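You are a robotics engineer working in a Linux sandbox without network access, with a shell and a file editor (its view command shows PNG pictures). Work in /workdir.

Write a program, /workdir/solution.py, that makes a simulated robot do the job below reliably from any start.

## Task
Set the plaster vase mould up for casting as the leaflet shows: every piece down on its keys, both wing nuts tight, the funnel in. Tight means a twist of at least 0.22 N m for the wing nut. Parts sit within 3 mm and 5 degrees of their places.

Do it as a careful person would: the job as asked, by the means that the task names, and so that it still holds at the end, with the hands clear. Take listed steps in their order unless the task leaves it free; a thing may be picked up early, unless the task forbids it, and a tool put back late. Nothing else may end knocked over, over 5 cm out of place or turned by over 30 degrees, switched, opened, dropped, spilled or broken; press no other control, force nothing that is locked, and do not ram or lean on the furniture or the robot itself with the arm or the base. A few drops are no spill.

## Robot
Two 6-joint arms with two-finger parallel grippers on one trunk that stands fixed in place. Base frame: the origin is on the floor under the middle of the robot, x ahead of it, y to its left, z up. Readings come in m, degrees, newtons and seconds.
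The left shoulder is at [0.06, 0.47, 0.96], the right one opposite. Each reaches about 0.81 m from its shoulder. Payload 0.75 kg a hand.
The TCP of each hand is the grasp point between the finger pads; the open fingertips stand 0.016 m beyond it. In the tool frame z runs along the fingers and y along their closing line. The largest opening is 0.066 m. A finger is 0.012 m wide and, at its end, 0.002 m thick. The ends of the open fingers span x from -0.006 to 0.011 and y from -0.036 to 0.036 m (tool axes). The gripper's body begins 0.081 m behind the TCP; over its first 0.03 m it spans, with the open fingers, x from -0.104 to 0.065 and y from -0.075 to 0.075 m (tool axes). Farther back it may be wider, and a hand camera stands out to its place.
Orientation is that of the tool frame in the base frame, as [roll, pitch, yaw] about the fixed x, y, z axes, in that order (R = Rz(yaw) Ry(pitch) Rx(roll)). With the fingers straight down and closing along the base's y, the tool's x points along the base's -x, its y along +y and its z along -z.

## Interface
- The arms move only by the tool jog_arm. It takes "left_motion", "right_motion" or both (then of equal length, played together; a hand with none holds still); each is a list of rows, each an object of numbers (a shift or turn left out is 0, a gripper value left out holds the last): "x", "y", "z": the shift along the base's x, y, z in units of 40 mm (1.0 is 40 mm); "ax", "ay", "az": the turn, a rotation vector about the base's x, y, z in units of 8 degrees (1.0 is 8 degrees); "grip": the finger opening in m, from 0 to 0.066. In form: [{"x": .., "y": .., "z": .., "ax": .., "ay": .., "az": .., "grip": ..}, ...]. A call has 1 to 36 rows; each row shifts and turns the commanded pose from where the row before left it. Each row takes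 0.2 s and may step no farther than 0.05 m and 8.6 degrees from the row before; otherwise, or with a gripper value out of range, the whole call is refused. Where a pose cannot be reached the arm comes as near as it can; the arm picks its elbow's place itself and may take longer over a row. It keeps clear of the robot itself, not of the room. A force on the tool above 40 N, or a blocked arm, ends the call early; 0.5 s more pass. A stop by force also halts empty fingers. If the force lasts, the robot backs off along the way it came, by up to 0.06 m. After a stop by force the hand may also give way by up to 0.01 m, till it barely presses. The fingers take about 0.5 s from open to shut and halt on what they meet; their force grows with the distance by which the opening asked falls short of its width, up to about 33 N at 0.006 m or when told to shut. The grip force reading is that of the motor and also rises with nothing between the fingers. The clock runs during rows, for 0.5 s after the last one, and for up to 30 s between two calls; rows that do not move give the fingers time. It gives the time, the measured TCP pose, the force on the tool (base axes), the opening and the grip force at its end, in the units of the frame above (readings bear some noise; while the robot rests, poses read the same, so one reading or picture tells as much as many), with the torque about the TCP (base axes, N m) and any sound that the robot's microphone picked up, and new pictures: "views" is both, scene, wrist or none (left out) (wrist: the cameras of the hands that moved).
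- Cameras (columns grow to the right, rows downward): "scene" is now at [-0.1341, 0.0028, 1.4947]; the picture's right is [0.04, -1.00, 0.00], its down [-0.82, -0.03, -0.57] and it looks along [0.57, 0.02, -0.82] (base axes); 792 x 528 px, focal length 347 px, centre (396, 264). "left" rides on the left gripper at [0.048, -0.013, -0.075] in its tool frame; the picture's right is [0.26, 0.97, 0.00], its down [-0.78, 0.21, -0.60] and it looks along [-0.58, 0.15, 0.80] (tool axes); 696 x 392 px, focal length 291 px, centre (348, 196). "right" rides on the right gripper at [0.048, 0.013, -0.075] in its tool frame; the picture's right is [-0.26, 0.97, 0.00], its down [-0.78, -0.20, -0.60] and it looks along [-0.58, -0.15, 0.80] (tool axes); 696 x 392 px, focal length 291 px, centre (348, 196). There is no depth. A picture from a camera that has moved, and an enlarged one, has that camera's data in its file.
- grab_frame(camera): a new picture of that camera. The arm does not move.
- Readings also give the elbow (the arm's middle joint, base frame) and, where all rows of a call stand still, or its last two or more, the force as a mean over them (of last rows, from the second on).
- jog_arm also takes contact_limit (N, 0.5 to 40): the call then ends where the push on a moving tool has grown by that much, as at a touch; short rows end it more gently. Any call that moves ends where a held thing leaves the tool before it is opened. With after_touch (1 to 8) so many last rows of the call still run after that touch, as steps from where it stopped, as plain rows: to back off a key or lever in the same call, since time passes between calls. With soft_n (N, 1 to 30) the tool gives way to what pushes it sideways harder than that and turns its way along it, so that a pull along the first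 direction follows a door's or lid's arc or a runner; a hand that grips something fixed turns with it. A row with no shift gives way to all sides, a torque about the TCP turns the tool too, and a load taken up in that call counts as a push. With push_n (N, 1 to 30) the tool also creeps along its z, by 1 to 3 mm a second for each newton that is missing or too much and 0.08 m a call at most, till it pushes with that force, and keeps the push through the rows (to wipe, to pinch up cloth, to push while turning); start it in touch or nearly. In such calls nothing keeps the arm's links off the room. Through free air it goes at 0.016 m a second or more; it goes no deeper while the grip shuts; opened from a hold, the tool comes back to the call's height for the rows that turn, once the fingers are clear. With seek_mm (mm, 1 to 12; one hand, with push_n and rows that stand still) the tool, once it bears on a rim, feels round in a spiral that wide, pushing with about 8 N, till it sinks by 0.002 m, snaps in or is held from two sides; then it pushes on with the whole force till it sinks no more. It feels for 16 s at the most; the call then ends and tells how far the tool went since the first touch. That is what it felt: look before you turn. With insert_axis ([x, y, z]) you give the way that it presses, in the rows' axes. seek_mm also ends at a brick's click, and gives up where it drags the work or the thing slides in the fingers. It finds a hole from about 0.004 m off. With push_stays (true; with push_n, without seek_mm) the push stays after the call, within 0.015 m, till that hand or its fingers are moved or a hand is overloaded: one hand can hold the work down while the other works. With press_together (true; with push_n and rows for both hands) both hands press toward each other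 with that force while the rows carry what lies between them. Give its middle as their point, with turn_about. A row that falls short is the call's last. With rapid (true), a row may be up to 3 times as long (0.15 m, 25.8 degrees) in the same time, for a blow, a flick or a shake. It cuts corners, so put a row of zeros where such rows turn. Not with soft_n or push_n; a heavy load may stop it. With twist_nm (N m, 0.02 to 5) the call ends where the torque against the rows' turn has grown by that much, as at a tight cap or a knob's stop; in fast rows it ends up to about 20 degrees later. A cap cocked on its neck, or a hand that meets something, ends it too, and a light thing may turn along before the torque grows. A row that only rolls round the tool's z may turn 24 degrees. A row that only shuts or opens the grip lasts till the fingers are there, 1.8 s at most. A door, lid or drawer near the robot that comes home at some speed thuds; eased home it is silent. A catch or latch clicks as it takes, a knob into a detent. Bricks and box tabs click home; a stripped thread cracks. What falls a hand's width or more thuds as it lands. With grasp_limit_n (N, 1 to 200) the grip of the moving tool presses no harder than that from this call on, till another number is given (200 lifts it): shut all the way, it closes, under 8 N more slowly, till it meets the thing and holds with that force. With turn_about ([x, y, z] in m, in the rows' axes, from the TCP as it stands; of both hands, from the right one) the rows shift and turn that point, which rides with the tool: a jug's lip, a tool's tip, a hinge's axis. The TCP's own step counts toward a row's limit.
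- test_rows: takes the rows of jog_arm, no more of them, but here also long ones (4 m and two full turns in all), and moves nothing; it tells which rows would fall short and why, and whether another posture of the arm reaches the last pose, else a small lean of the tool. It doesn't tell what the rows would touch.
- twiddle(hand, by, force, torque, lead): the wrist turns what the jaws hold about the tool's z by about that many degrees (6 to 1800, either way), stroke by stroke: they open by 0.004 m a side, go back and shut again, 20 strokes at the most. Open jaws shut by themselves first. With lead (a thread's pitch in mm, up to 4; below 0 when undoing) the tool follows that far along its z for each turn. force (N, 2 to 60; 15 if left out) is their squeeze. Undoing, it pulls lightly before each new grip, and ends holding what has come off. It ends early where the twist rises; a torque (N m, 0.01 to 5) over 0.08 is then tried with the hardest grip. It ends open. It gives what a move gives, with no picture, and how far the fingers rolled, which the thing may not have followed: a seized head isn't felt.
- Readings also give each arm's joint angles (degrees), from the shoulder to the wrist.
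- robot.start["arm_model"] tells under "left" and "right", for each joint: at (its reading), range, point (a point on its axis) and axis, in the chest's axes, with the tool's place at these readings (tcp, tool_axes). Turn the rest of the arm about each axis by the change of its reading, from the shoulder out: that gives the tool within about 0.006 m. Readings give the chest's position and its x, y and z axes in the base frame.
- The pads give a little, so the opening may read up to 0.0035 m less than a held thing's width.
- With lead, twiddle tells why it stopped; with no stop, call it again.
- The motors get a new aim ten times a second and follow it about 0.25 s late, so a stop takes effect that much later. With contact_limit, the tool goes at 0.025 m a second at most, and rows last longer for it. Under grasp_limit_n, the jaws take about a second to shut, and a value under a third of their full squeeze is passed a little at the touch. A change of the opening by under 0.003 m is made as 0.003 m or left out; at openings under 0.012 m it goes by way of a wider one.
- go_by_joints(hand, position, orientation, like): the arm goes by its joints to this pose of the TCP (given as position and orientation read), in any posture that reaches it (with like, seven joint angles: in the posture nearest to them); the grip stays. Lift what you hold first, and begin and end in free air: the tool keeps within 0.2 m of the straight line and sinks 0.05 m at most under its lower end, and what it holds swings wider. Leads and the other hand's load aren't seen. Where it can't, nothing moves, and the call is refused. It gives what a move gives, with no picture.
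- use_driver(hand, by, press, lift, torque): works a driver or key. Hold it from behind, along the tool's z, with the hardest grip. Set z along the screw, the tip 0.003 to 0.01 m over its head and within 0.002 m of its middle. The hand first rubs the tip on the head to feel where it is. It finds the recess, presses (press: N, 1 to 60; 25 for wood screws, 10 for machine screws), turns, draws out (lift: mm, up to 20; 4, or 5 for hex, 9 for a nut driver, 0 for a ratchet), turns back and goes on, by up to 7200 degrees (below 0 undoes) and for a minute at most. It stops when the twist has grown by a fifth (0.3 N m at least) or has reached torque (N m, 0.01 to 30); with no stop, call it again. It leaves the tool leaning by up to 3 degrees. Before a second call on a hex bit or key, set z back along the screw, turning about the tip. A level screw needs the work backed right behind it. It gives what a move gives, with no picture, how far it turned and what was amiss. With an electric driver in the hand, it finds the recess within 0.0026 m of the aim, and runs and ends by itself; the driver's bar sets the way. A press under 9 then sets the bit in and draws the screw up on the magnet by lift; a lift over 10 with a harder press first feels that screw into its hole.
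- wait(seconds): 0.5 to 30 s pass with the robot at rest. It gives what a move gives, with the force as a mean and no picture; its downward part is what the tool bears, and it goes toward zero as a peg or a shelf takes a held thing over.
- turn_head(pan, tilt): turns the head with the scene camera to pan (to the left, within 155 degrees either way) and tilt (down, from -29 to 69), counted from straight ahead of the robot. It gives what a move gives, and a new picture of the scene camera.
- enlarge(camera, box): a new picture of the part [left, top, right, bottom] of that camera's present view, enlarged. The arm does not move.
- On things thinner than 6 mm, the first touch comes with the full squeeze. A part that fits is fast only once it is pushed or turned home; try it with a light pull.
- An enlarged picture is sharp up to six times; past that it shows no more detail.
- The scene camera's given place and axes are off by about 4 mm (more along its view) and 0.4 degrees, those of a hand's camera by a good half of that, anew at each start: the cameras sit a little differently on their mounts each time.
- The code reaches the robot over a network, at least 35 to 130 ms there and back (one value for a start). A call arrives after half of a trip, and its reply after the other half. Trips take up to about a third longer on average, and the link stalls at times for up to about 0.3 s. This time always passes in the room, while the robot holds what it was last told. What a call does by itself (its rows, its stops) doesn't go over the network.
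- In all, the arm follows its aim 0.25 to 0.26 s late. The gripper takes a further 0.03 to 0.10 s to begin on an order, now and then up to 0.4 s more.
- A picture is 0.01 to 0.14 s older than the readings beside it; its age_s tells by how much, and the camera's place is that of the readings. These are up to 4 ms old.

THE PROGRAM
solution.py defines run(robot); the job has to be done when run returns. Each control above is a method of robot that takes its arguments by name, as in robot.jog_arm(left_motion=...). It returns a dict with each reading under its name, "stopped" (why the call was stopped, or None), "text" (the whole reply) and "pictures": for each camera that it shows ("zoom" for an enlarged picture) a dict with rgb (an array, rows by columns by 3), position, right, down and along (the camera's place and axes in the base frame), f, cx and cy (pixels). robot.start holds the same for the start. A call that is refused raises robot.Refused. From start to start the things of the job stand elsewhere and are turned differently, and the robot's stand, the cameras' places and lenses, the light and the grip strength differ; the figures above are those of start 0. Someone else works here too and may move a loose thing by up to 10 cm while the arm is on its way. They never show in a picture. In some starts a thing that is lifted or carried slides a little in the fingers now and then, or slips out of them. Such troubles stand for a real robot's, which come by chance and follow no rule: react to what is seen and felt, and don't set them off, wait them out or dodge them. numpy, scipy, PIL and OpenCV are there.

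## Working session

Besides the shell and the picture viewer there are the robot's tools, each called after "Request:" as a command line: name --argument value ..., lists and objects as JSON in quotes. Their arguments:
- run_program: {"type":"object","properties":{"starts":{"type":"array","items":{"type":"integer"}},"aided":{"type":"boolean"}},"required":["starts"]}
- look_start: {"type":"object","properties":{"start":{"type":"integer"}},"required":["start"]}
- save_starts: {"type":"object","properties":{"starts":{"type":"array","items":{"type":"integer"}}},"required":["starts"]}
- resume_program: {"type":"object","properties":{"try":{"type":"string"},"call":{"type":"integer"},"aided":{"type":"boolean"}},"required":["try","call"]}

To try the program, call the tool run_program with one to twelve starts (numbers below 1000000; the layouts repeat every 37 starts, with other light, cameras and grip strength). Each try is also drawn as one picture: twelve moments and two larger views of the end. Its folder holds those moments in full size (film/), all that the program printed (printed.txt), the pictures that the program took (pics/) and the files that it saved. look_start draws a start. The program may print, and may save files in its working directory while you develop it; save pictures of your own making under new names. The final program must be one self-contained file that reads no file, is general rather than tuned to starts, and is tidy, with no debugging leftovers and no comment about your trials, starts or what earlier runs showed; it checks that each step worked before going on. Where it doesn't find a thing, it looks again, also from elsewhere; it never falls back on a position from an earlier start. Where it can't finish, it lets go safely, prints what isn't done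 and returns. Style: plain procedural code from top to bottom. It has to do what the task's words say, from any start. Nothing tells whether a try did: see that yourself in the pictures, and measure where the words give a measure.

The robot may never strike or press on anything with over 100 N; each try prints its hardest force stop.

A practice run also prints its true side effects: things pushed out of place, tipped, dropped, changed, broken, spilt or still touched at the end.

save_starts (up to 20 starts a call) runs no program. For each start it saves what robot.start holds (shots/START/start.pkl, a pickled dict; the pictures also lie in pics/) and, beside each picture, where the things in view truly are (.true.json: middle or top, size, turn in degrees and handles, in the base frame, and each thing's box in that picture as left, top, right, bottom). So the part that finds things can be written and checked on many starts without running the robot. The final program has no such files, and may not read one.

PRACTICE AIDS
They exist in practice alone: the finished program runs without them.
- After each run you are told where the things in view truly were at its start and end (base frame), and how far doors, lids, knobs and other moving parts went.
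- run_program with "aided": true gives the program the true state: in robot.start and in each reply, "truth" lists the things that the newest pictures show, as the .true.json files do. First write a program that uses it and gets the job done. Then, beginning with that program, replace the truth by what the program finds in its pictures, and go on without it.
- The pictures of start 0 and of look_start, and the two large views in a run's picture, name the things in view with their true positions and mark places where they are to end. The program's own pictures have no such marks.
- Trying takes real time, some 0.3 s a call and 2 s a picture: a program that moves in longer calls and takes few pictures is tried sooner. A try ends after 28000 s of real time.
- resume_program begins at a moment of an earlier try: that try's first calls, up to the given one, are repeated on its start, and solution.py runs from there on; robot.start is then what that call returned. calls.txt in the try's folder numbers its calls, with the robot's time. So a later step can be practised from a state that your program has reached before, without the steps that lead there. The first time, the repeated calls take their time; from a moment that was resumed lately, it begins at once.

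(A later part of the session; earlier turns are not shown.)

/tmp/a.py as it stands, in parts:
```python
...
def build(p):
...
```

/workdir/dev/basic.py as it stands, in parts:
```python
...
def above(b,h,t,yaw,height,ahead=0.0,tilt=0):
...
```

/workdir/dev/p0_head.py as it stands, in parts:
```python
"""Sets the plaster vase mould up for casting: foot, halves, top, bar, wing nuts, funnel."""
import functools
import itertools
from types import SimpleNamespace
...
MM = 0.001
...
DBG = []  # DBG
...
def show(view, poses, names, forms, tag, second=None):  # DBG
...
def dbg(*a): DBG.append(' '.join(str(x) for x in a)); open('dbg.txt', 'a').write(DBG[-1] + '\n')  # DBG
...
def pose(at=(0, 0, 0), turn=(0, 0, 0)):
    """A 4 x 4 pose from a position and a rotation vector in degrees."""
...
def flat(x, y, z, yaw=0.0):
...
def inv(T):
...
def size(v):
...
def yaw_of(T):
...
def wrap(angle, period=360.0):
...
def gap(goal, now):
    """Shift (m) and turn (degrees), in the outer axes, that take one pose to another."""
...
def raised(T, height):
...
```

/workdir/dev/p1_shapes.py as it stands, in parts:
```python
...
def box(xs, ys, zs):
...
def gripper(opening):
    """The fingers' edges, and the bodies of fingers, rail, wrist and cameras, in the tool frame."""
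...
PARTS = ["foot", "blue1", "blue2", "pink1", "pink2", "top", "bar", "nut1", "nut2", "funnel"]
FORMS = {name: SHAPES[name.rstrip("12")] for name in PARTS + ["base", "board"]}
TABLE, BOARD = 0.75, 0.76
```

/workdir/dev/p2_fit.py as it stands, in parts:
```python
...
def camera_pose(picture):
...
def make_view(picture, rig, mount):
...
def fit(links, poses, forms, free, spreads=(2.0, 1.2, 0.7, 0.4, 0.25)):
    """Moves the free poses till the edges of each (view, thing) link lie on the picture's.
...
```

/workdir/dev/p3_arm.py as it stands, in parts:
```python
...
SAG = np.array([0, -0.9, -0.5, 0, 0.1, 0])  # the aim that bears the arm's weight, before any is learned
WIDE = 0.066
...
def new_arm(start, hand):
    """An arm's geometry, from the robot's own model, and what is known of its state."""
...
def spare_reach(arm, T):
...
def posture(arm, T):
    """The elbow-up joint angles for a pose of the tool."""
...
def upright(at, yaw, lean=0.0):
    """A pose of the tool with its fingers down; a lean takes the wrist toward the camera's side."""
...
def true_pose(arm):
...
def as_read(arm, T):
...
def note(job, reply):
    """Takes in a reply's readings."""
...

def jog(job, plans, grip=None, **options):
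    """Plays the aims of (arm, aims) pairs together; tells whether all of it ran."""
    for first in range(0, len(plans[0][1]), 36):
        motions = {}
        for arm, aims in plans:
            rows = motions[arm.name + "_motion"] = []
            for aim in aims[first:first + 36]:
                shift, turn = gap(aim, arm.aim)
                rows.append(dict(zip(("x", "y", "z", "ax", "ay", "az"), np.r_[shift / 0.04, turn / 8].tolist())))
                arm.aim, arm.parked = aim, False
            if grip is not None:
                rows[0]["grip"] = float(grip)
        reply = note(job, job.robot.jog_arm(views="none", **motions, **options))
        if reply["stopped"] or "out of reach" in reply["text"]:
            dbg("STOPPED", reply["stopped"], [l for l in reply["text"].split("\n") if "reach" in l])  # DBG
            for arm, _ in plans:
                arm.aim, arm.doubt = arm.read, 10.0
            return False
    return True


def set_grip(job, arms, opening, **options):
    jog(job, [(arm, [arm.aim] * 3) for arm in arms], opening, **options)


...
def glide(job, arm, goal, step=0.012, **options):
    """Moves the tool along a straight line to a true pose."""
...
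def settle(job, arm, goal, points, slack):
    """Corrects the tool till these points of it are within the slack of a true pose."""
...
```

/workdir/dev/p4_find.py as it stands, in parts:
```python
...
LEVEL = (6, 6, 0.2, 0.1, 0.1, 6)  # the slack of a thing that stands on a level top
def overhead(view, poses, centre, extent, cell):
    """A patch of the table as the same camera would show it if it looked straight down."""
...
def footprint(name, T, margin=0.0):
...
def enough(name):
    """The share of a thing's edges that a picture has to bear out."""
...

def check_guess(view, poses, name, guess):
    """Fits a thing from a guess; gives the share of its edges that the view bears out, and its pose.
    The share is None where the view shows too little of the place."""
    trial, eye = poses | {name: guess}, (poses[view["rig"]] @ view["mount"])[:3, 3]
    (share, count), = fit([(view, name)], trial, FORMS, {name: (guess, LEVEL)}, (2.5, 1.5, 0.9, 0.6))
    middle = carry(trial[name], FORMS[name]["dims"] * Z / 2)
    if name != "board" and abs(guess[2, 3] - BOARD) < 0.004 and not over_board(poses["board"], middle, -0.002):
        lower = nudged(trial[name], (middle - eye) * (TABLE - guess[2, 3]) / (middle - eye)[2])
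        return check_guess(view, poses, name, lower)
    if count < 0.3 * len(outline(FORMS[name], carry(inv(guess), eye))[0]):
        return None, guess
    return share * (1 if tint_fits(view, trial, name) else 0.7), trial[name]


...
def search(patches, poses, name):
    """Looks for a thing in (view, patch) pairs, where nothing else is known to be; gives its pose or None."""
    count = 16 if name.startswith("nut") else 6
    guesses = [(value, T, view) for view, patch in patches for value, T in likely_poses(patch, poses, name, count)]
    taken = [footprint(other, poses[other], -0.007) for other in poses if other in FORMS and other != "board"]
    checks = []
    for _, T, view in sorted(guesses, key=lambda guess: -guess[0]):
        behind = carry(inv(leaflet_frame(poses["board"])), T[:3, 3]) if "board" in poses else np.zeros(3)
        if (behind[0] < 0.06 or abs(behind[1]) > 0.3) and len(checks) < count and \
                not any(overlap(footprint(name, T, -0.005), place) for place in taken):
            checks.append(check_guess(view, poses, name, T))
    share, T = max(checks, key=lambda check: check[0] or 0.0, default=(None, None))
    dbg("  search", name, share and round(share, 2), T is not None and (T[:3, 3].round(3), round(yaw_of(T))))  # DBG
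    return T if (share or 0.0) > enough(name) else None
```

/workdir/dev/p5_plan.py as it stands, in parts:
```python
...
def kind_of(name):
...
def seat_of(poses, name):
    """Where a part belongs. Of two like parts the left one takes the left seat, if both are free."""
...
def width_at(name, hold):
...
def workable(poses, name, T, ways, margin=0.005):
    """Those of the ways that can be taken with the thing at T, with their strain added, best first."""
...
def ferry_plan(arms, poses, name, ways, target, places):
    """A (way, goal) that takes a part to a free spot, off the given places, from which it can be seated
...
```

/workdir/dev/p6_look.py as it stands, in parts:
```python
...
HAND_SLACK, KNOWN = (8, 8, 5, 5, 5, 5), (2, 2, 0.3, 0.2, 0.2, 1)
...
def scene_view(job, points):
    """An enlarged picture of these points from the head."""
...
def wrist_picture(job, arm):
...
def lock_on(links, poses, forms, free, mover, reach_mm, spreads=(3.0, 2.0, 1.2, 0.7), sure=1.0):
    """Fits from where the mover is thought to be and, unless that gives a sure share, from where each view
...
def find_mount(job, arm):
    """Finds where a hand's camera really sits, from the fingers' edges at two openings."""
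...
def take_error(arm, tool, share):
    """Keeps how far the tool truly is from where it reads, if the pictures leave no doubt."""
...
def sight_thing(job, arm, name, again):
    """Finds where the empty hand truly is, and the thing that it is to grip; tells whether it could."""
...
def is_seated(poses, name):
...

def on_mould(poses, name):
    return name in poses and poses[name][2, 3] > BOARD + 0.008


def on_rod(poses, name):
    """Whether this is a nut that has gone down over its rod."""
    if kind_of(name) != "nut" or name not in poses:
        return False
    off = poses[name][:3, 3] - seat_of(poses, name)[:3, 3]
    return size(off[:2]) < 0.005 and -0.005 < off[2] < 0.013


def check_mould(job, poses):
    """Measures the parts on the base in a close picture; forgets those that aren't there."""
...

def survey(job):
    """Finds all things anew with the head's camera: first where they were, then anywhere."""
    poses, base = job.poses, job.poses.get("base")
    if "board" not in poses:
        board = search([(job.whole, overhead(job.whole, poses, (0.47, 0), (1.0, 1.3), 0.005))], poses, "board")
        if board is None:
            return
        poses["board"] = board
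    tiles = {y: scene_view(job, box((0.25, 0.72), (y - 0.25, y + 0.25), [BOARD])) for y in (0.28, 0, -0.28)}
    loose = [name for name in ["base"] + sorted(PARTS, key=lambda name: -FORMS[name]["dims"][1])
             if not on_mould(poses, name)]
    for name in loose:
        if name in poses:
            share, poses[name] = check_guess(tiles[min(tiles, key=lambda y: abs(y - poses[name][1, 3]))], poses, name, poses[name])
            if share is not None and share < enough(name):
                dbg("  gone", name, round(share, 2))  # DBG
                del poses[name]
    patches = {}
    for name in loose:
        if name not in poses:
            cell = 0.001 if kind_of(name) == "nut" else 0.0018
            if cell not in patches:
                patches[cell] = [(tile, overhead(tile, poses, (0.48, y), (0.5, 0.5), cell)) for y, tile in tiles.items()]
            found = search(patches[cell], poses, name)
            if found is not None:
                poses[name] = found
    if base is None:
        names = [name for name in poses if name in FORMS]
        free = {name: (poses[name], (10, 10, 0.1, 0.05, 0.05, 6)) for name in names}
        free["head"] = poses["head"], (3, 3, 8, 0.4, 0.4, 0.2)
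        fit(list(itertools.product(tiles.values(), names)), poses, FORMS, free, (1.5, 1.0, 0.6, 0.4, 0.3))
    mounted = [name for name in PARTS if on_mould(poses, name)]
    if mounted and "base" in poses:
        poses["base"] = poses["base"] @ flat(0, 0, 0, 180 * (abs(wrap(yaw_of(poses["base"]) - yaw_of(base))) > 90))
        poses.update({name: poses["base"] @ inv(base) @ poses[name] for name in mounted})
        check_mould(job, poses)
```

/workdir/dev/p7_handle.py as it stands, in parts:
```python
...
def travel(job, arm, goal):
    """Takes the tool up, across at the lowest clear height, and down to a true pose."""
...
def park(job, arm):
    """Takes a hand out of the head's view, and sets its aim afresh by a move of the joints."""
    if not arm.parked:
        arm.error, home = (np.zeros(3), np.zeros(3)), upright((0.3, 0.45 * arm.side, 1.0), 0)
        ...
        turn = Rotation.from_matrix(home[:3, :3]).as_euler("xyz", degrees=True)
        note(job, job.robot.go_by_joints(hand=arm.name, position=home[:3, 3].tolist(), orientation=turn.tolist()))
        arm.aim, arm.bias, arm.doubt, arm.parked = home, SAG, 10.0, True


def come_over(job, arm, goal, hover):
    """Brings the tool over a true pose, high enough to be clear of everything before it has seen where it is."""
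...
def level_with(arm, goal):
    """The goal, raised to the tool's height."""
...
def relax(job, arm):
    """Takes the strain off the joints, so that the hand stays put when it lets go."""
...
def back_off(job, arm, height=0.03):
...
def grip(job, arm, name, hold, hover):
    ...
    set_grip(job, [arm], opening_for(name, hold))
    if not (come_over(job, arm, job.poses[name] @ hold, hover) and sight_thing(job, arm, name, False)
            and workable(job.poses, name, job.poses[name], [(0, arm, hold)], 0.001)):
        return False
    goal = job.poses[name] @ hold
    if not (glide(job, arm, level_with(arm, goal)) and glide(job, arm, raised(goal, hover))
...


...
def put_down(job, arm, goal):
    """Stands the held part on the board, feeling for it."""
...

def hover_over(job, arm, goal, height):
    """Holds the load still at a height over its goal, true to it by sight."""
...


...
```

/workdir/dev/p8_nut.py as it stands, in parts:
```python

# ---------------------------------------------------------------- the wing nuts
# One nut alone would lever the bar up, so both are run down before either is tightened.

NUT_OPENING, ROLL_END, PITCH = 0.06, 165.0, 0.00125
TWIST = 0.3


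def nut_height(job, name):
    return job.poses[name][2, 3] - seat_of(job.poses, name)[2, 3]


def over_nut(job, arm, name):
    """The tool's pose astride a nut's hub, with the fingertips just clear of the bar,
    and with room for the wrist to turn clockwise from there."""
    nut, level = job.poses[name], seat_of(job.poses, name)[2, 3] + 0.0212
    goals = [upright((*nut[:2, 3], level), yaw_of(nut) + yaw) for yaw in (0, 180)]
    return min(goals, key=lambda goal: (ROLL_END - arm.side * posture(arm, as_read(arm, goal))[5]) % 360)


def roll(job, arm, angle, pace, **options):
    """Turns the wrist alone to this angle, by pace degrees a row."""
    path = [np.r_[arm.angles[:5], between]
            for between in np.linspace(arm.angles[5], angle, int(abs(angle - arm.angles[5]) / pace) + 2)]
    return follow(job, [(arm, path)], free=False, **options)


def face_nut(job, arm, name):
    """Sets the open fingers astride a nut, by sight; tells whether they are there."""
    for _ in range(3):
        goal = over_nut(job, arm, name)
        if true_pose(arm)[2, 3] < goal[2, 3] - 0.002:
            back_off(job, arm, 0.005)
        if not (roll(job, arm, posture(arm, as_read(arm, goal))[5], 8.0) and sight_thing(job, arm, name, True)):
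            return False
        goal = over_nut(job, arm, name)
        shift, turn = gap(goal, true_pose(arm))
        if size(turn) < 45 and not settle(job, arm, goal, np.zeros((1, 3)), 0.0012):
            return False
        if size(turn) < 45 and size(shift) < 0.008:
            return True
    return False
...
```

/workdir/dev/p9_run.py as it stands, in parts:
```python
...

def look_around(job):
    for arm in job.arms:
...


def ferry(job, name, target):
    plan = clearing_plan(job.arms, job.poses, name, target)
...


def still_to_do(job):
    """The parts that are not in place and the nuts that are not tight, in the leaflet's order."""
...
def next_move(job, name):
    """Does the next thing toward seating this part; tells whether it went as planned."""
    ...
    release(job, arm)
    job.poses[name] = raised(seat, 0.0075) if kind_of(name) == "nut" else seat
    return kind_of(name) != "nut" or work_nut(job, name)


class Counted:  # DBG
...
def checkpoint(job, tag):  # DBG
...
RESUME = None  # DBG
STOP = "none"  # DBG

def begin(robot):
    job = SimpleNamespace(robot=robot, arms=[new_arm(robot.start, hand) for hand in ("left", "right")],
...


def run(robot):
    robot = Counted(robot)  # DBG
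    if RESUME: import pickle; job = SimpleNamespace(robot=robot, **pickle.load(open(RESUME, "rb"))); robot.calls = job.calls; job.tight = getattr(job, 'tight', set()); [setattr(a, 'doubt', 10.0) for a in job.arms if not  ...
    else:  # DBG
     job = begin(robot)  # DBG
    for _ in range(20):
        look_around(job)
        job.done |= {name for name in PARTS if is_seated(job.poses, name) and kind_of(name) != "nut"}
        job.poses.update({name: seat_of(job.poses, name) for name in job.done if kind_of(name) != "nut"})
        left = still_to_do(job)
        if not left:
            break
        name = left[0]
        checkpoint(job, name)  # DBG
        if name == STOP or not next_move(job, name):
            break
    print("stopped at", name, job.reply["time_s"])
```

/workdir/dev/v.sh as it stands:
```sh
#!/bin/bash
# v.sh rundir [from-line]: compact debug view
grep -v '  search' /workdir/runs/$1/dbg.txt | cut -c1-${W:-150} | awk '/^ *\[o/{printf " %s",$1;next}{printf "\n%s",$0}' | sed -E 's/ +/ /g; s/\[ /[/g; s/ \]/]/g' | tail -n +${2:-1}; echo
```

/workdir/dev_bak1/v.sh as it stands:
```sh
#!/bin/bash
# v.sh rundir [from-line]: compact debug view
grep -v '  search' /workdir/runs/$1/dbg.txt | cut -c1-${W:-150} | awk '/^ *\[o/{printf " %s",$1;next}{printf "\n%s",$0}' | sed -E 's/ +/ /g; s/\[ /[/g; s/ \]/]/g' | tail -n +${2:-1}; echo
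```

View /tmp/a.png

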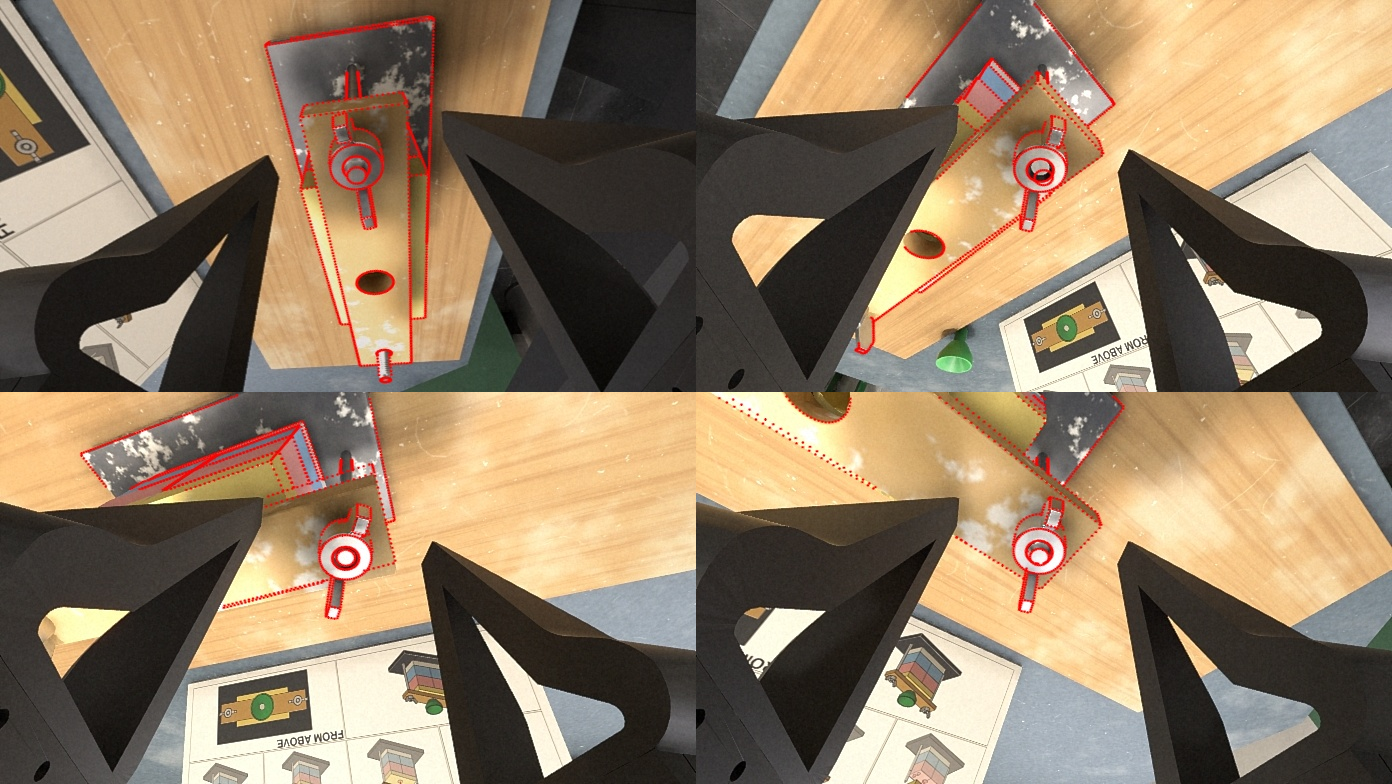

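```bash
cd /workdir/dev; cp -r /workdir/dev /workdir/dev_bak2; python3 - <<'EOF'
import re
def sub(f,old,new):
    s=open(f).read(); assert s.count(old)==1,(f,old[:60],s.count(old)); open(f,'w').write(s.replace(old,new))
def cut(f,start,end,new):
    s=open(f).read(); a=s.index(start); b=s.index(end,a) if end else len(s); open(f,'w').write(s[:a]+new+s[b:])

cut('p3_arm.py','def jog(','def set_grip(','''def rows_of(plans):
    """For each step of the (arm, aims) pairs, a row for each arm; long steps are split."""
    steps = []
    for gaps in zip(*([gap(b, a) for a, b in zip([arm.aim] + aims, aims)] for arm, aims in plans)):
        count = int(max(max(size(shift) / 0.045, size(turn) / 8.3) for shift, turn in gaps)) + 1
        rows = [np.r_[shift / 0.04, turn / 8] / count for shift, turn in gaps]
        steps += [[dict(zip(("x", "y", "z", "ax", "ay", "az"), row.tolist())) for row in rows] for _ in range(count)]
    return steps


def jog(job, plans, grip=None, **options):
    """Plays the aims of (arm, aims) pairs together; tells whether all of it ran."""
    steps = rows_of(plans)
    for row in steps[0] if grip is not None else []:
        row["grip"] = float(grip)
    for first in range(0, len(steps), 36):
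        motions = {arm.name + "_motion": [step[k] for step in steps[first:first + 36]]
                   for k, (arm, _) in enumerate(plans)}
        reply = note(job, job.robot.jog_arm(views="none", **motions, **options))
        ran = not reply["stopped"] and "out of reach" not in reply["text"]
        if reply.get("sound"): dbg("SOUND", reply["sound"], reply["time_s"])  # DBG
        for arm, aims in plans:
            arm.aim, arm.doubt, arm.parked = (aims[-1], arm.doubt, False) if ran else (arm.read, 10.0, False)
        if not ran:
            dbg("STOPPED", reply["time_s"], reply["stopped"], [l for l in reply["text"].split("\\n") if "reach" in l])  # DBG
            return False
    return True


''')

sub('p4_find.py','''def check_guess(view''','''def on_mould(poses, name):
    return name in PARTS and name in poses and poses[name][2, 3] > BOARD + 0.008


def placed(poses, name, T):
    """The poses with this thing at T; the base takes along what is on it."""
    if name != "base" or name not in poses:
        return poses | {name: T}
    T = T @ flat(0, 0, 0, 180 * (abs(wrap(yaw_of(T) - yaw_of(poses[name]))) > 90))
    return poses | {part: T @ inv(poses[name]) @ poses[part] for part in PARTS if on_mould(poses, part)} | {name: T}


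def check_guess(view''')
sub('p4_find.py','''    trial, eye = poses | {name: guess}, (poses[view["rig"]] @ view["mount"])[:3, 3]
    (share, count), = fit([(view, name)], trial, FORMS, {name: (guess, LEVEL)}, (2.5, 1.5, 0.9, 0.6))''',
'''    trial, eye = placed(poses, name, guess), (poses[view["rig"]] @ view["mount"])[:3, 3]
    (share, count), = fit([(view, name)], trial, FORMS, {name: (trial[name], LEVEL)}, (2.5, 1.5, 0.9, 0.6))''')
sub('p4_find.py','''    taken = [footprint(other, poses[other], -0.007) for other in poses if other in FORMS and other != "board"]
''','''    taken = [footprint(other, poses[other], -0.007) for other in ["base"] + PARTS
             if other in poses and other != name and not on_mould(poses, other)]
''')
open('p4_find.py','a').write('''

def find_missing(poses, missing, looks):
    """Searches (view, middle of a patch) pairs for the missing things; gives those that it doesn't find."""
    patches, left = {}, []
    for name in missing:
        cell = 0.001 if name.startswith("nut") else 0.0018
        if cell not in patches:
            patches[cell] = [(view, overhead(view, poses, middle, (0.5, 0.5), cell)) for view, middle in looks]
        found = search(patches[cell], poses, name)
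        if found is None:
            left.append(name)
        else:
            poses.update(placed(poses, name, found))
    return left
''')

cut('p6_look.py','def on_mould(','def on_rod(','')
cut('p6_look.py','def survey(',None,'''def survey(job):
    """Finds all things anew with the head's camera, first where they were, then anywhere; gives the missing ones."""
    poses, first, missing = job.poses, "base" not in job.poses, []
    tiles = {y: scene_view(job, box((0.25, 0.72), (y - 0.25, y + 0.25), [BOARD])) for y in (0.28, 0, -0.28)}
    if any(on_mould(poses, name) for name in PARTS):
        check_mould(job, poses) if False else None
    for name in ["base"] + sorted(PARTS, key=lambda name: -FORMS[name]["dims"][1]):
        if name not in poses:
            missing.append(name)
        elif not on_mould(poses, name):
            share, T = check_guess(tiles[min(tiles, key=lambda y: abs(y - poses[name][1, 3]))], poses, name, poses[name])
            if share is None or share > enough(name):
                poses.update(placed(poses, name, T))
            else:
                dbg("  gone", name, round(share, 2))  # DBG
                missing.append(name)
                if name != "base":
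                    del poses[name]
    missing = find_missing(poses, missing, [(tile, (0.48, y)) for y, tile in tiles.items()])
    if first:
        names = [name for name in poses if name in FORMS]
        free = {name: (poses[name], (10, 10, 0.1, 0.05, 0.05, 6)) for name in names}
        free["head"] = poses["head"], (3, 3, 8, 0.4, 0.4, 0.2)
        fit(list(itertools.product(tiles.values(), names)), poses, FORMS, free, (1.5, 1.0, 0.6, 0.4, 0.3))
    if "base" not in missing and any(on_mould(poses, name) for name in PARTS):
        check_mould(job, poses)
    return missing + [name for name in PARTS if name not in poses and name not in missing]


def search_by_hand(job, arm, missing):
    """Looks for the missing things with a hand's camera, from where it is; gives those that it doesn't find."""
    view = make_view(wrist_picture(job, arm), "hand", arm.mount)
    poses, forms = job.poses | {"hand": true_pose(arm)}, FORMS | {"hand": gripper(arm.width)}
    links = [(view, name) for name in FORMS if name in poses and name not in missing]
    share, poses = lock_on(links, poses, forms, {"hand": (poses["hand"], HAND_SLACK)}, "hand", 45, (6, 4, 2.5, 1.5, 1))
    show(view, poses, [name for _, name in links], forms, "search")  # DBG
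    if take_error(arm, poses["hand"], share):
        camera = poses["hand"] @ arm.mount
        middle = camera[:2, 3] + camera[:2, 2] * (BOARD - camera[2, 3]) / camera[2, 2]
        missing = find_missing(poses, missing, [(view, middle)])
        job.poses.update({name: poses[name] for name in FORMS if name in poses})
    return missing
'''.replace('''    if any(on_mould(poses, name) for name in PARTS):
        check_mould(job, poses) if False else None
''',''))

sub('p7_handle.py','''    if not (come_over(job, arm, job.poses[name] @ hold, hover) and sight_thing(job, arm, name, False)
            and workable(job.poses, name, job.poses[name], [(0, arm, hold)], 0.001)):
        return False
''','''    if not come_over(job, arm, job.poses[name] @ hold, hover):
        return False
    if not sight_thing(job, arm, name, False):
        if name != "base" and not on_mould(job.poses, name):
            del job.poses[name]
        return False
    if not workable(job.poses, name, job.poses[name], [(0, arm, hold)], 0.001):
        return False
''')
sub('p7_handle.py','''        note(job, job.robot.go_by_joints(hand=arm.name, position=home[:3, 3].tolist(), orientation=turn.tolist()))
        arm.aim, arm.bias, arm.doubt, arm.parked = home, SAG, 10.0, True
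''','''        with contextlib.suppress(job.robot.Refused):
            note(job, job.robot.go_by_joints(hand=arm.name, position=home[:3, 3].tolist(), orientation=turn.tolist()))
            arm.aim, arm.bias, arm.doubt = home, SAG, 10.0
        arm.parked = True
''')
sub('p0_head.py','import functools\n','import contextlib\nimport functools\n')
sub('p7_handle.py','def hover_over(','''def let_go(job, arm):
    """After a step that went wrong: stands a held part back on the board, or notes that it has left the hand."""
    for _ in range(3):
        name = arm.held
        if not name or arm.width < width_at(name, arm.hold) - 0.012 or arm.width < 0.002:
            break
        goal = job.poses[name]
        if on_mould(job.poses, name):
            plan = ferry_plan(job.arms, job.poses, name, [(0, arm, arm.hold)], job.poses["base"], [])
            goal = plan[1] if plan else goal
        dbg("PUT BACK", name, job.reply["time_s"])  # DBG
        put_down(job, arm, goal)
    if arm.held:
        name, last = arm.held, true_pose(arm) @ inv(arm.hold)
        dbg("LOST", name, last[:3, 3], arm.width, job.reply["time_s"])  # DBG
        seat, arm.held = seat_of(job.poses | {name: last}, name), None
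        if size(last[:2, 3] - seat[:2, 3]) < 0.02:
            job.poses[name] = flat(*last[:2, 3], seat[2, 3] + 0.004, yaw_of(last))
        set_grip(job, [arm], WIDE)


def hover_over(''')

open('p8_nut.py','w').write('''

# ---------------------------------------------------------------- the wing nuts
# One nut alone would lever the bar up, so both are run down before either is tightened.

NUT_OPENING, ROLL_END = 0.06, 165.0
THREAD, PITCH = 0.00725, 0.00125  # how far over its seat a nut meets the thread, and what a turn lowers it by
TWIST = 0.32  # N m, with a margin over what counts as tight


def nut_height(job, name):
    """How far a nut is over its seat: by the turns that it has made, as far as the pictures agree."""
    seen = job.poses[name][2, 3] - seat_of(job.poses, name)[2, 3]
    return float(np.clip(THREAD - PITCH * job.turned[name] / 360, seen - 0.0025, seen + 0.0025))


def over_nut(job, arm, name):
    """The tool's pose astride a nut's hub, with the fingertips just clear of the bar,
    and with room for the wrist to turn clockwise from there."""
    nut, level = job.poses[name], seat_of(job.poses, name)[2, 3] + 0.0212
    goals = [upright((*nut[:2, 3], level), yaw_of(nut) + yaw) for yaw in (0, 180)]
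    return min(goals, key=lambda goal: (ROLL_END - arm.side * posture(arm, as_read(arm, goal))[5]) % 360)


def roll(job, arm, degrees, **options):
    """Turns the wrist alone, clockwise as seen from above."""
    turns = np.linspace(0, degrees, int(abs(degrees) / 8.2) + 2)[1:]
    return jog(job, [(arm, [arm.aim @ pose(turn=(0, 0, turn)) for turn in turns])], **options)


def sight_nut(job, arm, name, again):
    """Sights a nut on its rod and corrects the count of its turns, as it may have slipped in the fingers."""
    yaw = yaw_of(job.poses[name])
    seen = sight_thing(job, arm, name, again)
    job.turned[name] += wrap(yaw - yaw_of(job.poses[name]), 180)
    return seen


def face_nut(job, arm, name):
    """Sets the open fingers astride a nut, by sight; tells whether they are there."""
    for _ in range(3):
        goal = over_nut(job, arm, name)
        if true_pose(arm)[2, 3] < goal[2, 3] - 0.002:
            back_off(job, arm, 0.005)
        if not (roll(job, arm, arm.side * (arm.angles[5] - posture(arm, as_read(arm, goal))[5]))
                and sight_nut(job, arm, name, True)):
            return False
        goal = over_nut(job, arm, name)
        shift, turn = gap(goal, true_pose(arm))
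        if size(turn) < 45 and not settle(job, arm, goal, np.zeros((1, 3)), 0.0012):
            return False
        if size(turn) < 45 and size(shift) < 0.008:
            return True
    return False


def stroke(job, arm, name, degrees, step):
    """Grips a nut, turns it clockwise step by step and lets go. Tells whether the twist ended the stroke."""
    set_grip(job, [arm], 0.0, grasp_limit_n=200)
    start, idle = arm.side * arm.angles[5], np.median(job.idle[name] or [0.05])
    left = min(degrees, start + ROLL_END) if abs(arm.width - FORMS[name]["dims"][1]) < 0.004 else 0
    twists, stiff = [0.0] * 3, False
    width = arm.width  # DBG
    while left > 1 and not stiff:
        turn = min(left, step * (2 if twists[-1] < 0.4 * TWIST else 1))
        if not roll(job, arm, turn, twist_nm=TWIST):
            stiff = "torque" in (job.reply["stopped"] or "")
            break
        twists.append(-arm.read[:3, 2] @ job.reply[arm.name + "_moment"] - idle)
        left, stiff = left - turn, twists[-1] > TWIST or np.mean(twists[-3:]) > 0.85 * TWIST
    if name not in job.done:
        job.idle[name] += [twist + idle for twist in twists[3:]]
    turned = start - arm.side * arm.angles[5]
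    dbg("  STROKE h", round(nut_height(job, name) / MM, 1), "seen", round((job.poses[name][2, 3] - seat_of(job.poses, name)[2, 3]) / MM, 1), "w", width, arm.width, "turn", round(turned), "q6", arm.angles[5].round(), "idle", round(idle, 2), "M", np.round(twists[3:], 2), [(t["centre"], t["yaw"]) for t in job.reply.get("truth", []) if t["name"] == "wing nut" and t["centre"][2] > 0.85])  # DBG
    job.poses[name] = job.poses[name] @ flat(0, 0, -PITCH * turned / 360, -turned)
    job.turned[name] += turned
    relax(job, arm)
    set_grip(job, [arm], NUT_OPENING)
    return stiff


def run_down(job, arm, name):
    """Turns a nut down its rod till it all but touches the bar."""
    for _ in range(20):
        if not face_nut(job, arm, name):
            return False
        degrees = 360 * (nut_height(job, name) - 0.0008) / PITCH
        if degrees < 60 or stroke(job, arm, name, min(degrees, 180), 90):
            job.done.add(name)
            return True
    return False


def tighten(job, arm, name):
    """Turns a nut in short steps till it takes the twist, with the nut down on the bar."""
    for _ in range(10):
        if not face_nut(job, arm, name):
            return False
        if stroke(job, arm, name, 180, 8) and nut_height(job, name) < 0.003:
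            job.tight.add(name)
            return True
    return False


def work_nut(job, name):
    """Goes to a nut that is on its rod, with the nearer hand, to run it down or else to tighten it."""
    arm = max(job.arms, key=lambda arm: spare_reach(arm, upright(job.poses[name][:3, 3], 0)))
    for other in job.arms:
        if other is not arm:
            park(job, other)
    set_grip(job, [arm], NUT_OPENING)
    if not (come_over(job, arm, over_nut(job, arm, name), 0.02) and sight_nut(job, arm, name, False)):
        return False
    goal = over_nut(job, arm, name)
    if size(gap(goal, true_pose(arm))[1]) < 45 and not glide(job, arm, level_with(arm, goal)):
        return False
    return (tighten if name in job.done else run_down)(job, arm, name)
''')

cut('p9_run.py','def look_around(','def ferry(','''LOOKOUTS = [(0.3, 0.3, 0), (0.46, 0.22, -70), (0.3, 0.1, 0), (0.36, 0.25, 60)]  # x, y and heading, for the left hand


def find_board(job):
    """Turns the head till it shows the ware board; tells whether it does."""
    for pan, tilt in ((0, 52), (0, 45), (12, 56), (-12, 56)):
        picture = job.robot.turn_head(pan=pan, tilt=tilt)["pictures"]["scene"]
        job.whole, job.poses["head"] = make_view(picture, "head", np.eye(4)), camera_pose(picture)
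        board = search([(job.whole, overhead(job.whole, job.poses, (0.47, 0), (1.0, 1.3), 0.005))], job.poses, "board")
        if board is not None:
            job.poses["board"] = board
            return True
    return False


def look_around(job):
    """Finds all things with the hands out of the way, and missing ones with the hands' cameras;
    notes which parts are in place and gives the things that stay missing."""
    for arm in job.arms:
        park(job, arm)
    missing = survey(job)
    for arm in job.arms:
        if arm.mount is None:
            travel(job, arm, upright(job.poses["board"][:3, 3] + (-0.06, 0.26 * arm.side, 0.16), 0))
            find_mount(job, arm)
            park(job, arm)
    for arm in job.arms:
        for x, y, heading in LOOKOUTS:
            if missing and travel(job, arm, upright((x, y * arm.side, 0.99), heading * arm.side)):
                missing = search_by_hand(job, arm, missing)
        park(job, arm)
    seated = [name for name in PARTS if kind_of(name) != "nut" and "base" not in missing and is_seated(job.poses, name)]
    job.poses.update({name: seat_of(job.poses, name) for name in seated})
    job.done.update(seated)
    return missing


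''')
cut('p9_run.py','def begin(',None,'''def run(robot):
    robot = Counted(robot)  # DBG
    job = SimpleNamespace(robot=robot, arms=[new_arm(robot.start, hand) for hand in ("left", "right")] if not RESUME else [],  # DBG
                          poses={}, done=set(), tight=set(), turned={"nut1": 0.0, "nut2": 0.0}, idle={"nut1": [], "nut2": []})  # DBG
    if RESUME: import pickle; vars(job).update(pickle.load(open(RESUME, "rb"))); robot.calls = job.calls  # DBG
    #FINAL job = SimpleNamespace(robot=robot, arms=[new_arm(robot.start, hand) for hand in ("left", "right")], poses={},
    #FINAL                       done=set(), tight=set(), turned={"nut1": 0.0, "nut2": 0.0}, idle={"nut1": [], "nut2": []})
    note(job, robot.start)
    for arm in job.arms:
        park(job, arm)
    if "board" not in job.poses and not find_board(job):
        print("Not done: the ware board was not found.")
        return
    setbacks = 0
    for turn in range(ROUNDS + 1):
        missing, left = look_around(job), still_to_do(job)
        checkpoint(job, f"{left[:1]} missing {missing}")  # DBG
        if left[:1] == [STOP]: break  # DBG
        if not left or setbacks == SETBACKS or turn == ROUNDS:
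            break
        if "base" in missing or left[0] in missing or not next_move(job, left[0]):
            setbacks += 1
            dbg("SETBACK", setbacks, left[0], job.reply["time_s"])  # DBG
            for arm in job.arms:
                let_go(job, arm)
    print("Not done: " + ", ".join(left) + "." if left else "The mould is set up.")
    print("setbacks", setbacks, "rounds", turn, "t", job.reply["time_s"])  # DBG
''')
sub('p9_run.py','LOOKOUTS = [','ROUNDS, SETBACKS = 40, 12\nLOOKOUTS = [')
sub('p9_run.py','''    job.poses[name] = raised(seat, 0.0075) if kind_of(name) == "nut" else seat
    return kind_of(name) != "nut" or work_nut(job, name)
''','''    if kind_of(name) == "nut":
        poses[name], job.turned[name] = raised(seat, THREAD), 0.0
        return work_nut(job, name)
    poses[name] = seat
    return True
''')
EOF
python3 build.py resume=014_start10/state_383; tail -3 ../runs/014_start10/calls.txt; grep -n CALL ../runs/014_start10/dbg.txt; sed -n '380,386p' ../runs/014_start10/calls.txt;  sed -n '380,386p' ../runs/017_start10/calls.txt
```

```text
1733 lines
416 693.3 s jog_arm
417 693.3 s grab_frame
418 693.4 s enlarge
2:CALL 333 bar 577.9
59:CALL 383 nut1 643.5
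104:CALL 418 on rod 693.3
380 643.5 s enlarge
381 643.6 s enlarge
382 643.6 s enlarge
383 643.8 s enlarge
384 645.4 s jog_arm
385 653.2 s jog_arm
386 654.9 s jog_arm
380 643.5 s enlarge
381 643.6 s enlarge
382 643.6 s enlarge
383 643.8 s enlarge
384 643.9 s enlarge
385 643.9 s enlarge
386 644.0 s enlarge
```

Request:
resume_program --try "014_start10" --call 383 --aided true

```text
start 10: the program crashed; ended at 646 s after 5 calls; force stops 0; side effects: none; picture: runs/019_start10/film.png
truly, at the start (base frame, m): mould clamp base middle [0.471, 0.04, 0.834], turned -90.0 degrees; white mould foot middle [0.286, 0.264, 0.772], turned 78.0 degrees; blue mould half middle [0.429, 0.219, 0.781], turned -90.0 degrees; blue mould half middle [0.529, 0.32, 0.781], turned 0.0 degrees; pink mould half middle [0.529, 0.22, 0.781], turned 90.0 degrees; pink mould half middle [0.429, 0.319, 0.781], turned 0.0 degrees; yellow mould top middle [0.521, -0.258, 0.768], turned -103.0 degrees; wooden clamp bar middle [0.358, 0.055, 0.766], turned 89.0 degrees; green slip funnel middle [0.605, -0.228, 0.776], turned 18.0 degrees; wing nut middle [0.291, 0.054, 0.77], turned 160.0 degrees; wing nut middle [0.289, -0.138, 0.77], turned 110.0 degrees; mould ware board middle [0.431, 0.039, 0.763], turned -90.0 degrees; mould leaflet middle [0.715, 0.046, 0.883], turned -88.0 degrees
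truly, at the end (base frame, m): mould clamp base middle [0.401, 0.042, 0.834], turned -88.0 degrees; white mould foot middle [0.4, 0.042, 0.786], turned 93.0 degrees; blue mould half middle [0.401, 0.014, 0.813], turned -87.0 degrees; blue mould half middle [0.399, 0.07, 0.813], turned 93.0 degrees; pink mould half middle [0.401, 0.015, 0.849], turned -87.0 degrees; pink mould half middle [0.399, 0.071, 0.849], turned 92.0 degrees; yellow mould top middle [0.399, 0.043, 0.872], turned -88.0 degrees; wooden clamp bar middle [0.4, 0.043, 0.886], turned 92.0 degrees; green slip funnel middle [0.605, -0.228, 0.776], turned 18.0 degrees; wing nut middle [0.291, 0.054, 0.77], turned 160.0 degrees; wing nut middle [0.289, -0.138, 0.77], turned 110.0 degrees
Traceback (most recent call last):
  File "solution.py", line 1727, in run
    if "base" in missing or left[0] in missing or not next_move(job, left[0]):
                                                      ~~~~~~~~~^^^^^^^^^^^^^^
  File "solution.py", line 1685, in next_move
    if not (pick(job, arm, name, hold) and put_on(job, arm, seat)):
            ~~~~^^^^^^^^^^^^^^^^^^^^^^
  File "solution.py", line 1374, in pick
    if not grip(job, arm, name, hold, FORMS[name]["dims"][2] - (hold @ PINCH)[2, 3] + 0.013):
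           ~~~~^^^^^^^^^^^^^^^^^^^^^^^^^^^^^^^^^^^^^^^^^^^^^^^^^^^^^^^^^^^^^^^^^^^^^^^^^^^^^
  File "solution.py", line 1345, in grip
    set_grip(job, [arm], opening_for(name, hold))
    ~~~~~~~~^^^^^^^^^^^^^^^^^^^^^^^^^^^^^^^^^^^^^
  File "solution.py", line 579, in set_grip
    jog(job, [(arm, [arm.aim] * 3) for arm in arms], opening, **options)
    ~~~^^^^^^^^^^^^^^^^^^^^^^^^^^^^^^^^^^^^^^^^^^^^^^^^^^^^^^^^^^^^^^^^^
  File "solution.py", line 571, in jog
    arm.aim, arm.doubt, arm.parked = (aims[-1], arm.doubt, False) if ran else (arm.read, 10.0, False)
                                                ^^^^^^^^^
AttributeError: 'types.SimpleNamespace' object has no attribute 'doubt'. Did you mean: 'mount'?
```

```bash
cd /workdir/dev; python3 - <<'EOF'
import pickle
f='/workdir/runs/014_start10/state_383.pkl'
s=pickle.load(open(f,'rb'))
for a in s['arms']: a.doubt=10.0
pickle.dump(s,open(f,'wb')); print(s.keys())
EOF
```

```text
dict_keys(['arms', 'poses', 'done', 'reply', 'whole', 'calls'])
```

Request:
resume_program --try "014_start10" --call 383 --aided true

```text
start 10: the program ran to its end; ended at 1336 s after 416 calls; force stops 0; side effects: none; picture: runs/020_start10/film.png
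truly, at the start (base frame, m): mould clamp base middle [0.471, 0.04, 0.834], turned -90.0 degrees; white mould foot middle [0.286, 0.264, 0.772], turned 78.0 degrees; blue mould half middle [0.429, 0.219, 0.781], turned -90.0 degrees; blue mould half middle [0.529, 0.32, 0.781], turned 0.0 degrees; pink mould half middle [0.529, 0.22, 0.781], turned 90.0 degrees; pink mould half middle [0.429, 0.319, 0.781], turned 0.0 degrees; yellow mould top middle [0.521, -0.258, 0.768], turned -103.0 degrees; wooden clamp bar middle [0.358, 0.055, 0.766], turned 89.0 degrees; green slip funnel middle [0.605, -0.228, 0.776], turned 18.0 degrees; wing nut middle [0.291, 0.054, 0.77], turned 160.0 degrees; wing nut middle [0.289, -0.138, 0.77], turned 110.0 degrees; mould ware board middle [0.431, 0.039, 0.763], turned -90.0 degrees; mould leaflet middle [0.715, 0.046, 0.883], turned -88.0 degrees
truly, at the end (base frame, m): mould clamp base middle [0.401, 0.042, 0.834], turned -88.0 degrees; white mould foot middle [0.401, 0.041, 0.786], turned 93.0 degrees; blue mould half middle [0.402, 0.014, 0.813], turned -87.0 degrees; blue mould half middle [0.4, 0.07, 0.813], turned 92.0 degrees; pink mould half middle [0.402, 0.014, 0.849], turned -89.0 degrees; pink mould half middle [0.4, 0.07, 0.849], turned 93.0 degrees; yellow mould top middle [0.4, 0.042, 0.872], turned -88.0 degrees; wooden clamp bar middle [0.401, 0.042, 0.886], turned 92.0 degrees; green slip funnel middle [0.4, 0.042, 0.894], turned 53.0 degrees; wing nut middle [0.398, 0.118, 0.902], turned -107.0 degrees; wing nut middle [0.404, -0.034, 0.902], turned 41.0 degrees
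The mould is set up.
setbacks 0 rounds 5 t 1336.1
```

```bash
cd /workdir/dev; W=260 ./v.sh 020_start10 | grep -E 'STROKE|CALL|SEAT|lower|grip|SOUND|STOP|mould' | cut -c1-230; cat ../runs/020_start10/printed.txt | tail -5
```

```text
CALL 387 ['nut1'] missing [] 643.8
SEAT nut1 right 0.0 643.8
 grip nut1 short 0.1 width 0.0171 21.1 [-2.7 0.6 0.2]
 lower 10 over 2.9 [1.8 0. 13.] [0.9 0.2 0.1] [4.0, 3.6, 4.6]
 lower 10 over -4.0 [2.4 0.5 6.2] [0.9 -0.1 0.9] [2.0, 0.9, 6.5]
 STROKE h 7.3 seen 7.2 w 0.0171 0.0171 turn 175 q6 164.0 idle 0.05 M [-0.01] [([0.403, -0.034, 0.909], -110.0)]
 STROKE h 6.6 seen 7.0 w 0.0171 0.0168 turn 180 q6 162.0 idle 0.04 M [-0.01] [([0.404, -0.034, 0.908], 83.0)]
 STROKE h 6.0 seen 7.1 w 0.0168 0.0168 turn 180 q6 154.0 idle 0.04 M [-0.01] [([0.404, -0.034, 0.908], -91.0)]
 STROKE h 5.4 seen 6.3 w 0.0168 0.0168 turn 180 q6 149.0 idle 0.03 M [0.01] [([0.404, -0.034, 0.907], 94.0)]
 STROKE h 4.8 seen 5.5 w 0.0168 0.0168 turn 179 q6 143.0 idle 0.03 M [-0.] [([0.404, -0.034, 0.906], -77.0)]
 STROKE h 4.2 seen 5.5 w 0.0168 0.0168 turn 179 q6 135.0 idle 0.03 M [0.04] [([0.404, -0.034, 0.906], 111.0)]
 STROKE h 3.6 seen 5.2 w 0.0171 0.0168 turn 179 q6 126.0 idle 0.03 M [0.02] [([0.405, -0.034, 0.905], -61.0)]
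 STROKE h 3.1 seen 4.4 w 0.0171 0.0168 turn 179 q6 116.0 idle 0.04 M [0.01] [([0.405, -0.034, 0.905], 126.0)]
 STROKE h 2.5 seen 3.0 w 0.0171 0.0171 turn 180 q6 106.0 idle 0.04 M [0.] [([0.405, -0.034, 0.904], -53.0)]
 STROKE h 1.8 seen 2.9 w 0.0171 0.0171 turn 180 q6 105.0 idle 0.04 M [0.01] [([0.405, -0.034, 0.903], 127.0)]
 STROKE h 1.2 seen 1.2 w 0.0171 0.0171 turn 121 q6 46.0 idle 0.04 M [0.05] [([0.405, -0.034, 0.903], 6.0)]
CALL 520 ['nut2'] missing [] 892.9
SEAT nut2 left 1.4 892.9
 grip nut2 short 1.6 width 0.0171 21.2 [1.7 0.9 1.6]
 lower 10 over -2.4 [-0. -0.3 7.8] [-1. -0.5 -0.2] [0.9, 0.1, 6.7]
 STROKE h 7.2 seen 7.9 w 0.0171 0.0171 turn 157 q6 -164.0 idle 0.05 M [-0.04] [([0.398, 0.118, 0.909], 146.0), ([0.405, -0.034, 0.903], 6.0)]
 STROKE h 6.7 seen 7.5 w 0.0171 0.0171 turn 179 q6 -164.0 idle 0.01 M [-0.02] [([0.398, 0.118, 0.908], -33.0), ([0.405, -0.034, 0.903], 6.0)]
 STROKE h 6.1 seen 7.0 w 0.0171 0.0171 turn 180 q6 -162.0 idle -0.0 M [0.] [([0.398, 0.118, 0.907], 148.0), ([0.405, -0.034, 0.903], 6.0)]
 STROKE h 5.5 seen 6.0 w 0.0171 0.0171 turn 180 q6 -161.0 idle -0.0 M [0.04] [([0.398, 0.118, 0.907], -31.0), ([0.405, -0.034, 0.903], 6.0)]
 STROKE h 4.8 seen 4.9 w 0.0171 0.0171 turn 180 q6 -161.0 idle 0.0 M [0.05] [([0.398, 0.118, 0.906], 150.0), ([0.405, -0.034, 0.903], 6.0)]
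 STROKE h 4.2 seen 4.4 w 0.0171 0.0171 turn 180 q6 -160.0 idle 0.01 M [0.03] [([0.398, 0.118, 0.906], -29.0), ([0.405, -0.034, 0.903], 6.0)]
 STROKE h 3.6 seen 3.9 w 0.0171 0.0171 turn 180 q6 -159.0 idle 0.02 M [0.02] [([0.398, 0.118, 0.905], 153.0), ([0.405, -0.034, 0.903], 6.0)]
 STROKE h 3.0 seen 3.4 w 0.0171 0.0171 turn 180 q6 -158.0 idle 0.04 M [-0.02] [([0.398, 0.118, 0.904], -26.0), ([0.405, -0.034, 0.903], 6.0)]
 STROKE h 2.4 seen 2.5 w 0.0171 0.0171 turn 180 q6 -156.0 idle 0.03 M [0.01] [([0.398, 0.118, 0.904], 155.0), ([0.405, -0.034, 0.903], 6.0)]
 STROKE h 1.7 seen 1.8 w 0.0171 0.0171 turn 180 q6 -154.0 idle 0.04 M [-0.02] [([0.398, 0.118, 0.903], -23.0), ([0.405, -0.034, 0.903], 6.0)]
 STROKE h 1.1 seen 1.2 w 0.0171 0.0171 turn 91 q6 -65.0 idle 0.03 M [0.03] [([0.398, 0.118, 0.903], -114.0), ([0.405, -0.034, 0.903], 6.0)]
CALL 637 ['nut2'] missing [] 1123.7
 STROKE h 0.8 seen 1.1 w 0.0171 0.0171 turn 180 q6 -62.0 idle 0.04 M [0.03 -0.01 0.02 -0.03 -0.01 -0.02 -0.01 0. 0.01 -0.02 -0.02 -0.01] [([0.398, 0.118, 0.902], 67.0), ([0.405, -0.034, 0.903], 6.0)]
 STROKE h 0.2 seen 0.7 w 0.0171 0.0168 turn 178 q6 -61.0 idle 0.04 M [-0.04 0. -0.05 0.04 0. 0.02 0.03 0.07 0.09 0.04 0.15 0.15] [([0.398, 0.118, 0.902], -80.0), ([0.405, -0.034, 0.903], 6.0)]
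 STROKE h -0.4 seen 0.1 w 0.0168 0.0174 turn 37 q6 83.0 idle 0.04 M [0.2 0.24 0.28 0.4] [([0.398, 0.118, 0.902], -106.0), ([0.405, -0.034, 0.903], 6.0)] [o049]
CALL 693 ['nut1'] missing [] 1191.6
 STROKE h 0.8 seen 2.2 w 0.0171 0.0168 turn 179 q6 46.0 idle 0.04 M [0.04 0.05 0.04 0.01 0.05 0.04 0.04 0.06 0.03 0.06 0.11 0.06] [([0.398, 0.118, 0.902], -107.0), ([0.405, -0.034, 0.902], -140.0)]
 STROKE h 0.3 seen 2.4 w 0.0168 0.0171 turn 178 q6 22.0 idle 0.04 M [0.05 0.07 0.08 0.1 0.14 0.18 0.14 0.12 0.16 0.16 0.13 0.17 0.18 0.23 0.23 0.19 0.26] [([0.398, 0.118, 0.902], -107.0), ([0.404, -0.034, 0.902], 71.0)]
 STROKE h -0.2 seen 0.2 w 0.0171 0.0174 turn 69 q6 51.0 idle 0.04 M [0.11 0.08 0.26 0.25 0.26 0.32] [([0.398, 0.117, 0.902], -107.0), ([0.404, -0.034, 0.902], 42.0)] [o056]
CALL 766 ['funnel'] missing [] 1285.6
SEAT funnel right 1.0 1285.6
 grip funnel short 0.2 width 0.0487 12.2 [0.9 -0.3 0.1]
 lower 18 over -0.8 [0.8 0.9 17.1] [0. -0.1 0.2] [2.4, 4.6, 0.6]
 lower 0 over 0.6 [0.2 -0.2 0.] [-1. 1. -0.] [0.1, -0.1, 8.6]
 mould funnel 0.95 [-0.8 0.2 0.] [-0.2 0.3 -60.] [o063]
CALL 799 [] missing [] 1336.1
The mould is set up.
setbacks 0 rounds 5 t 1336.1
```

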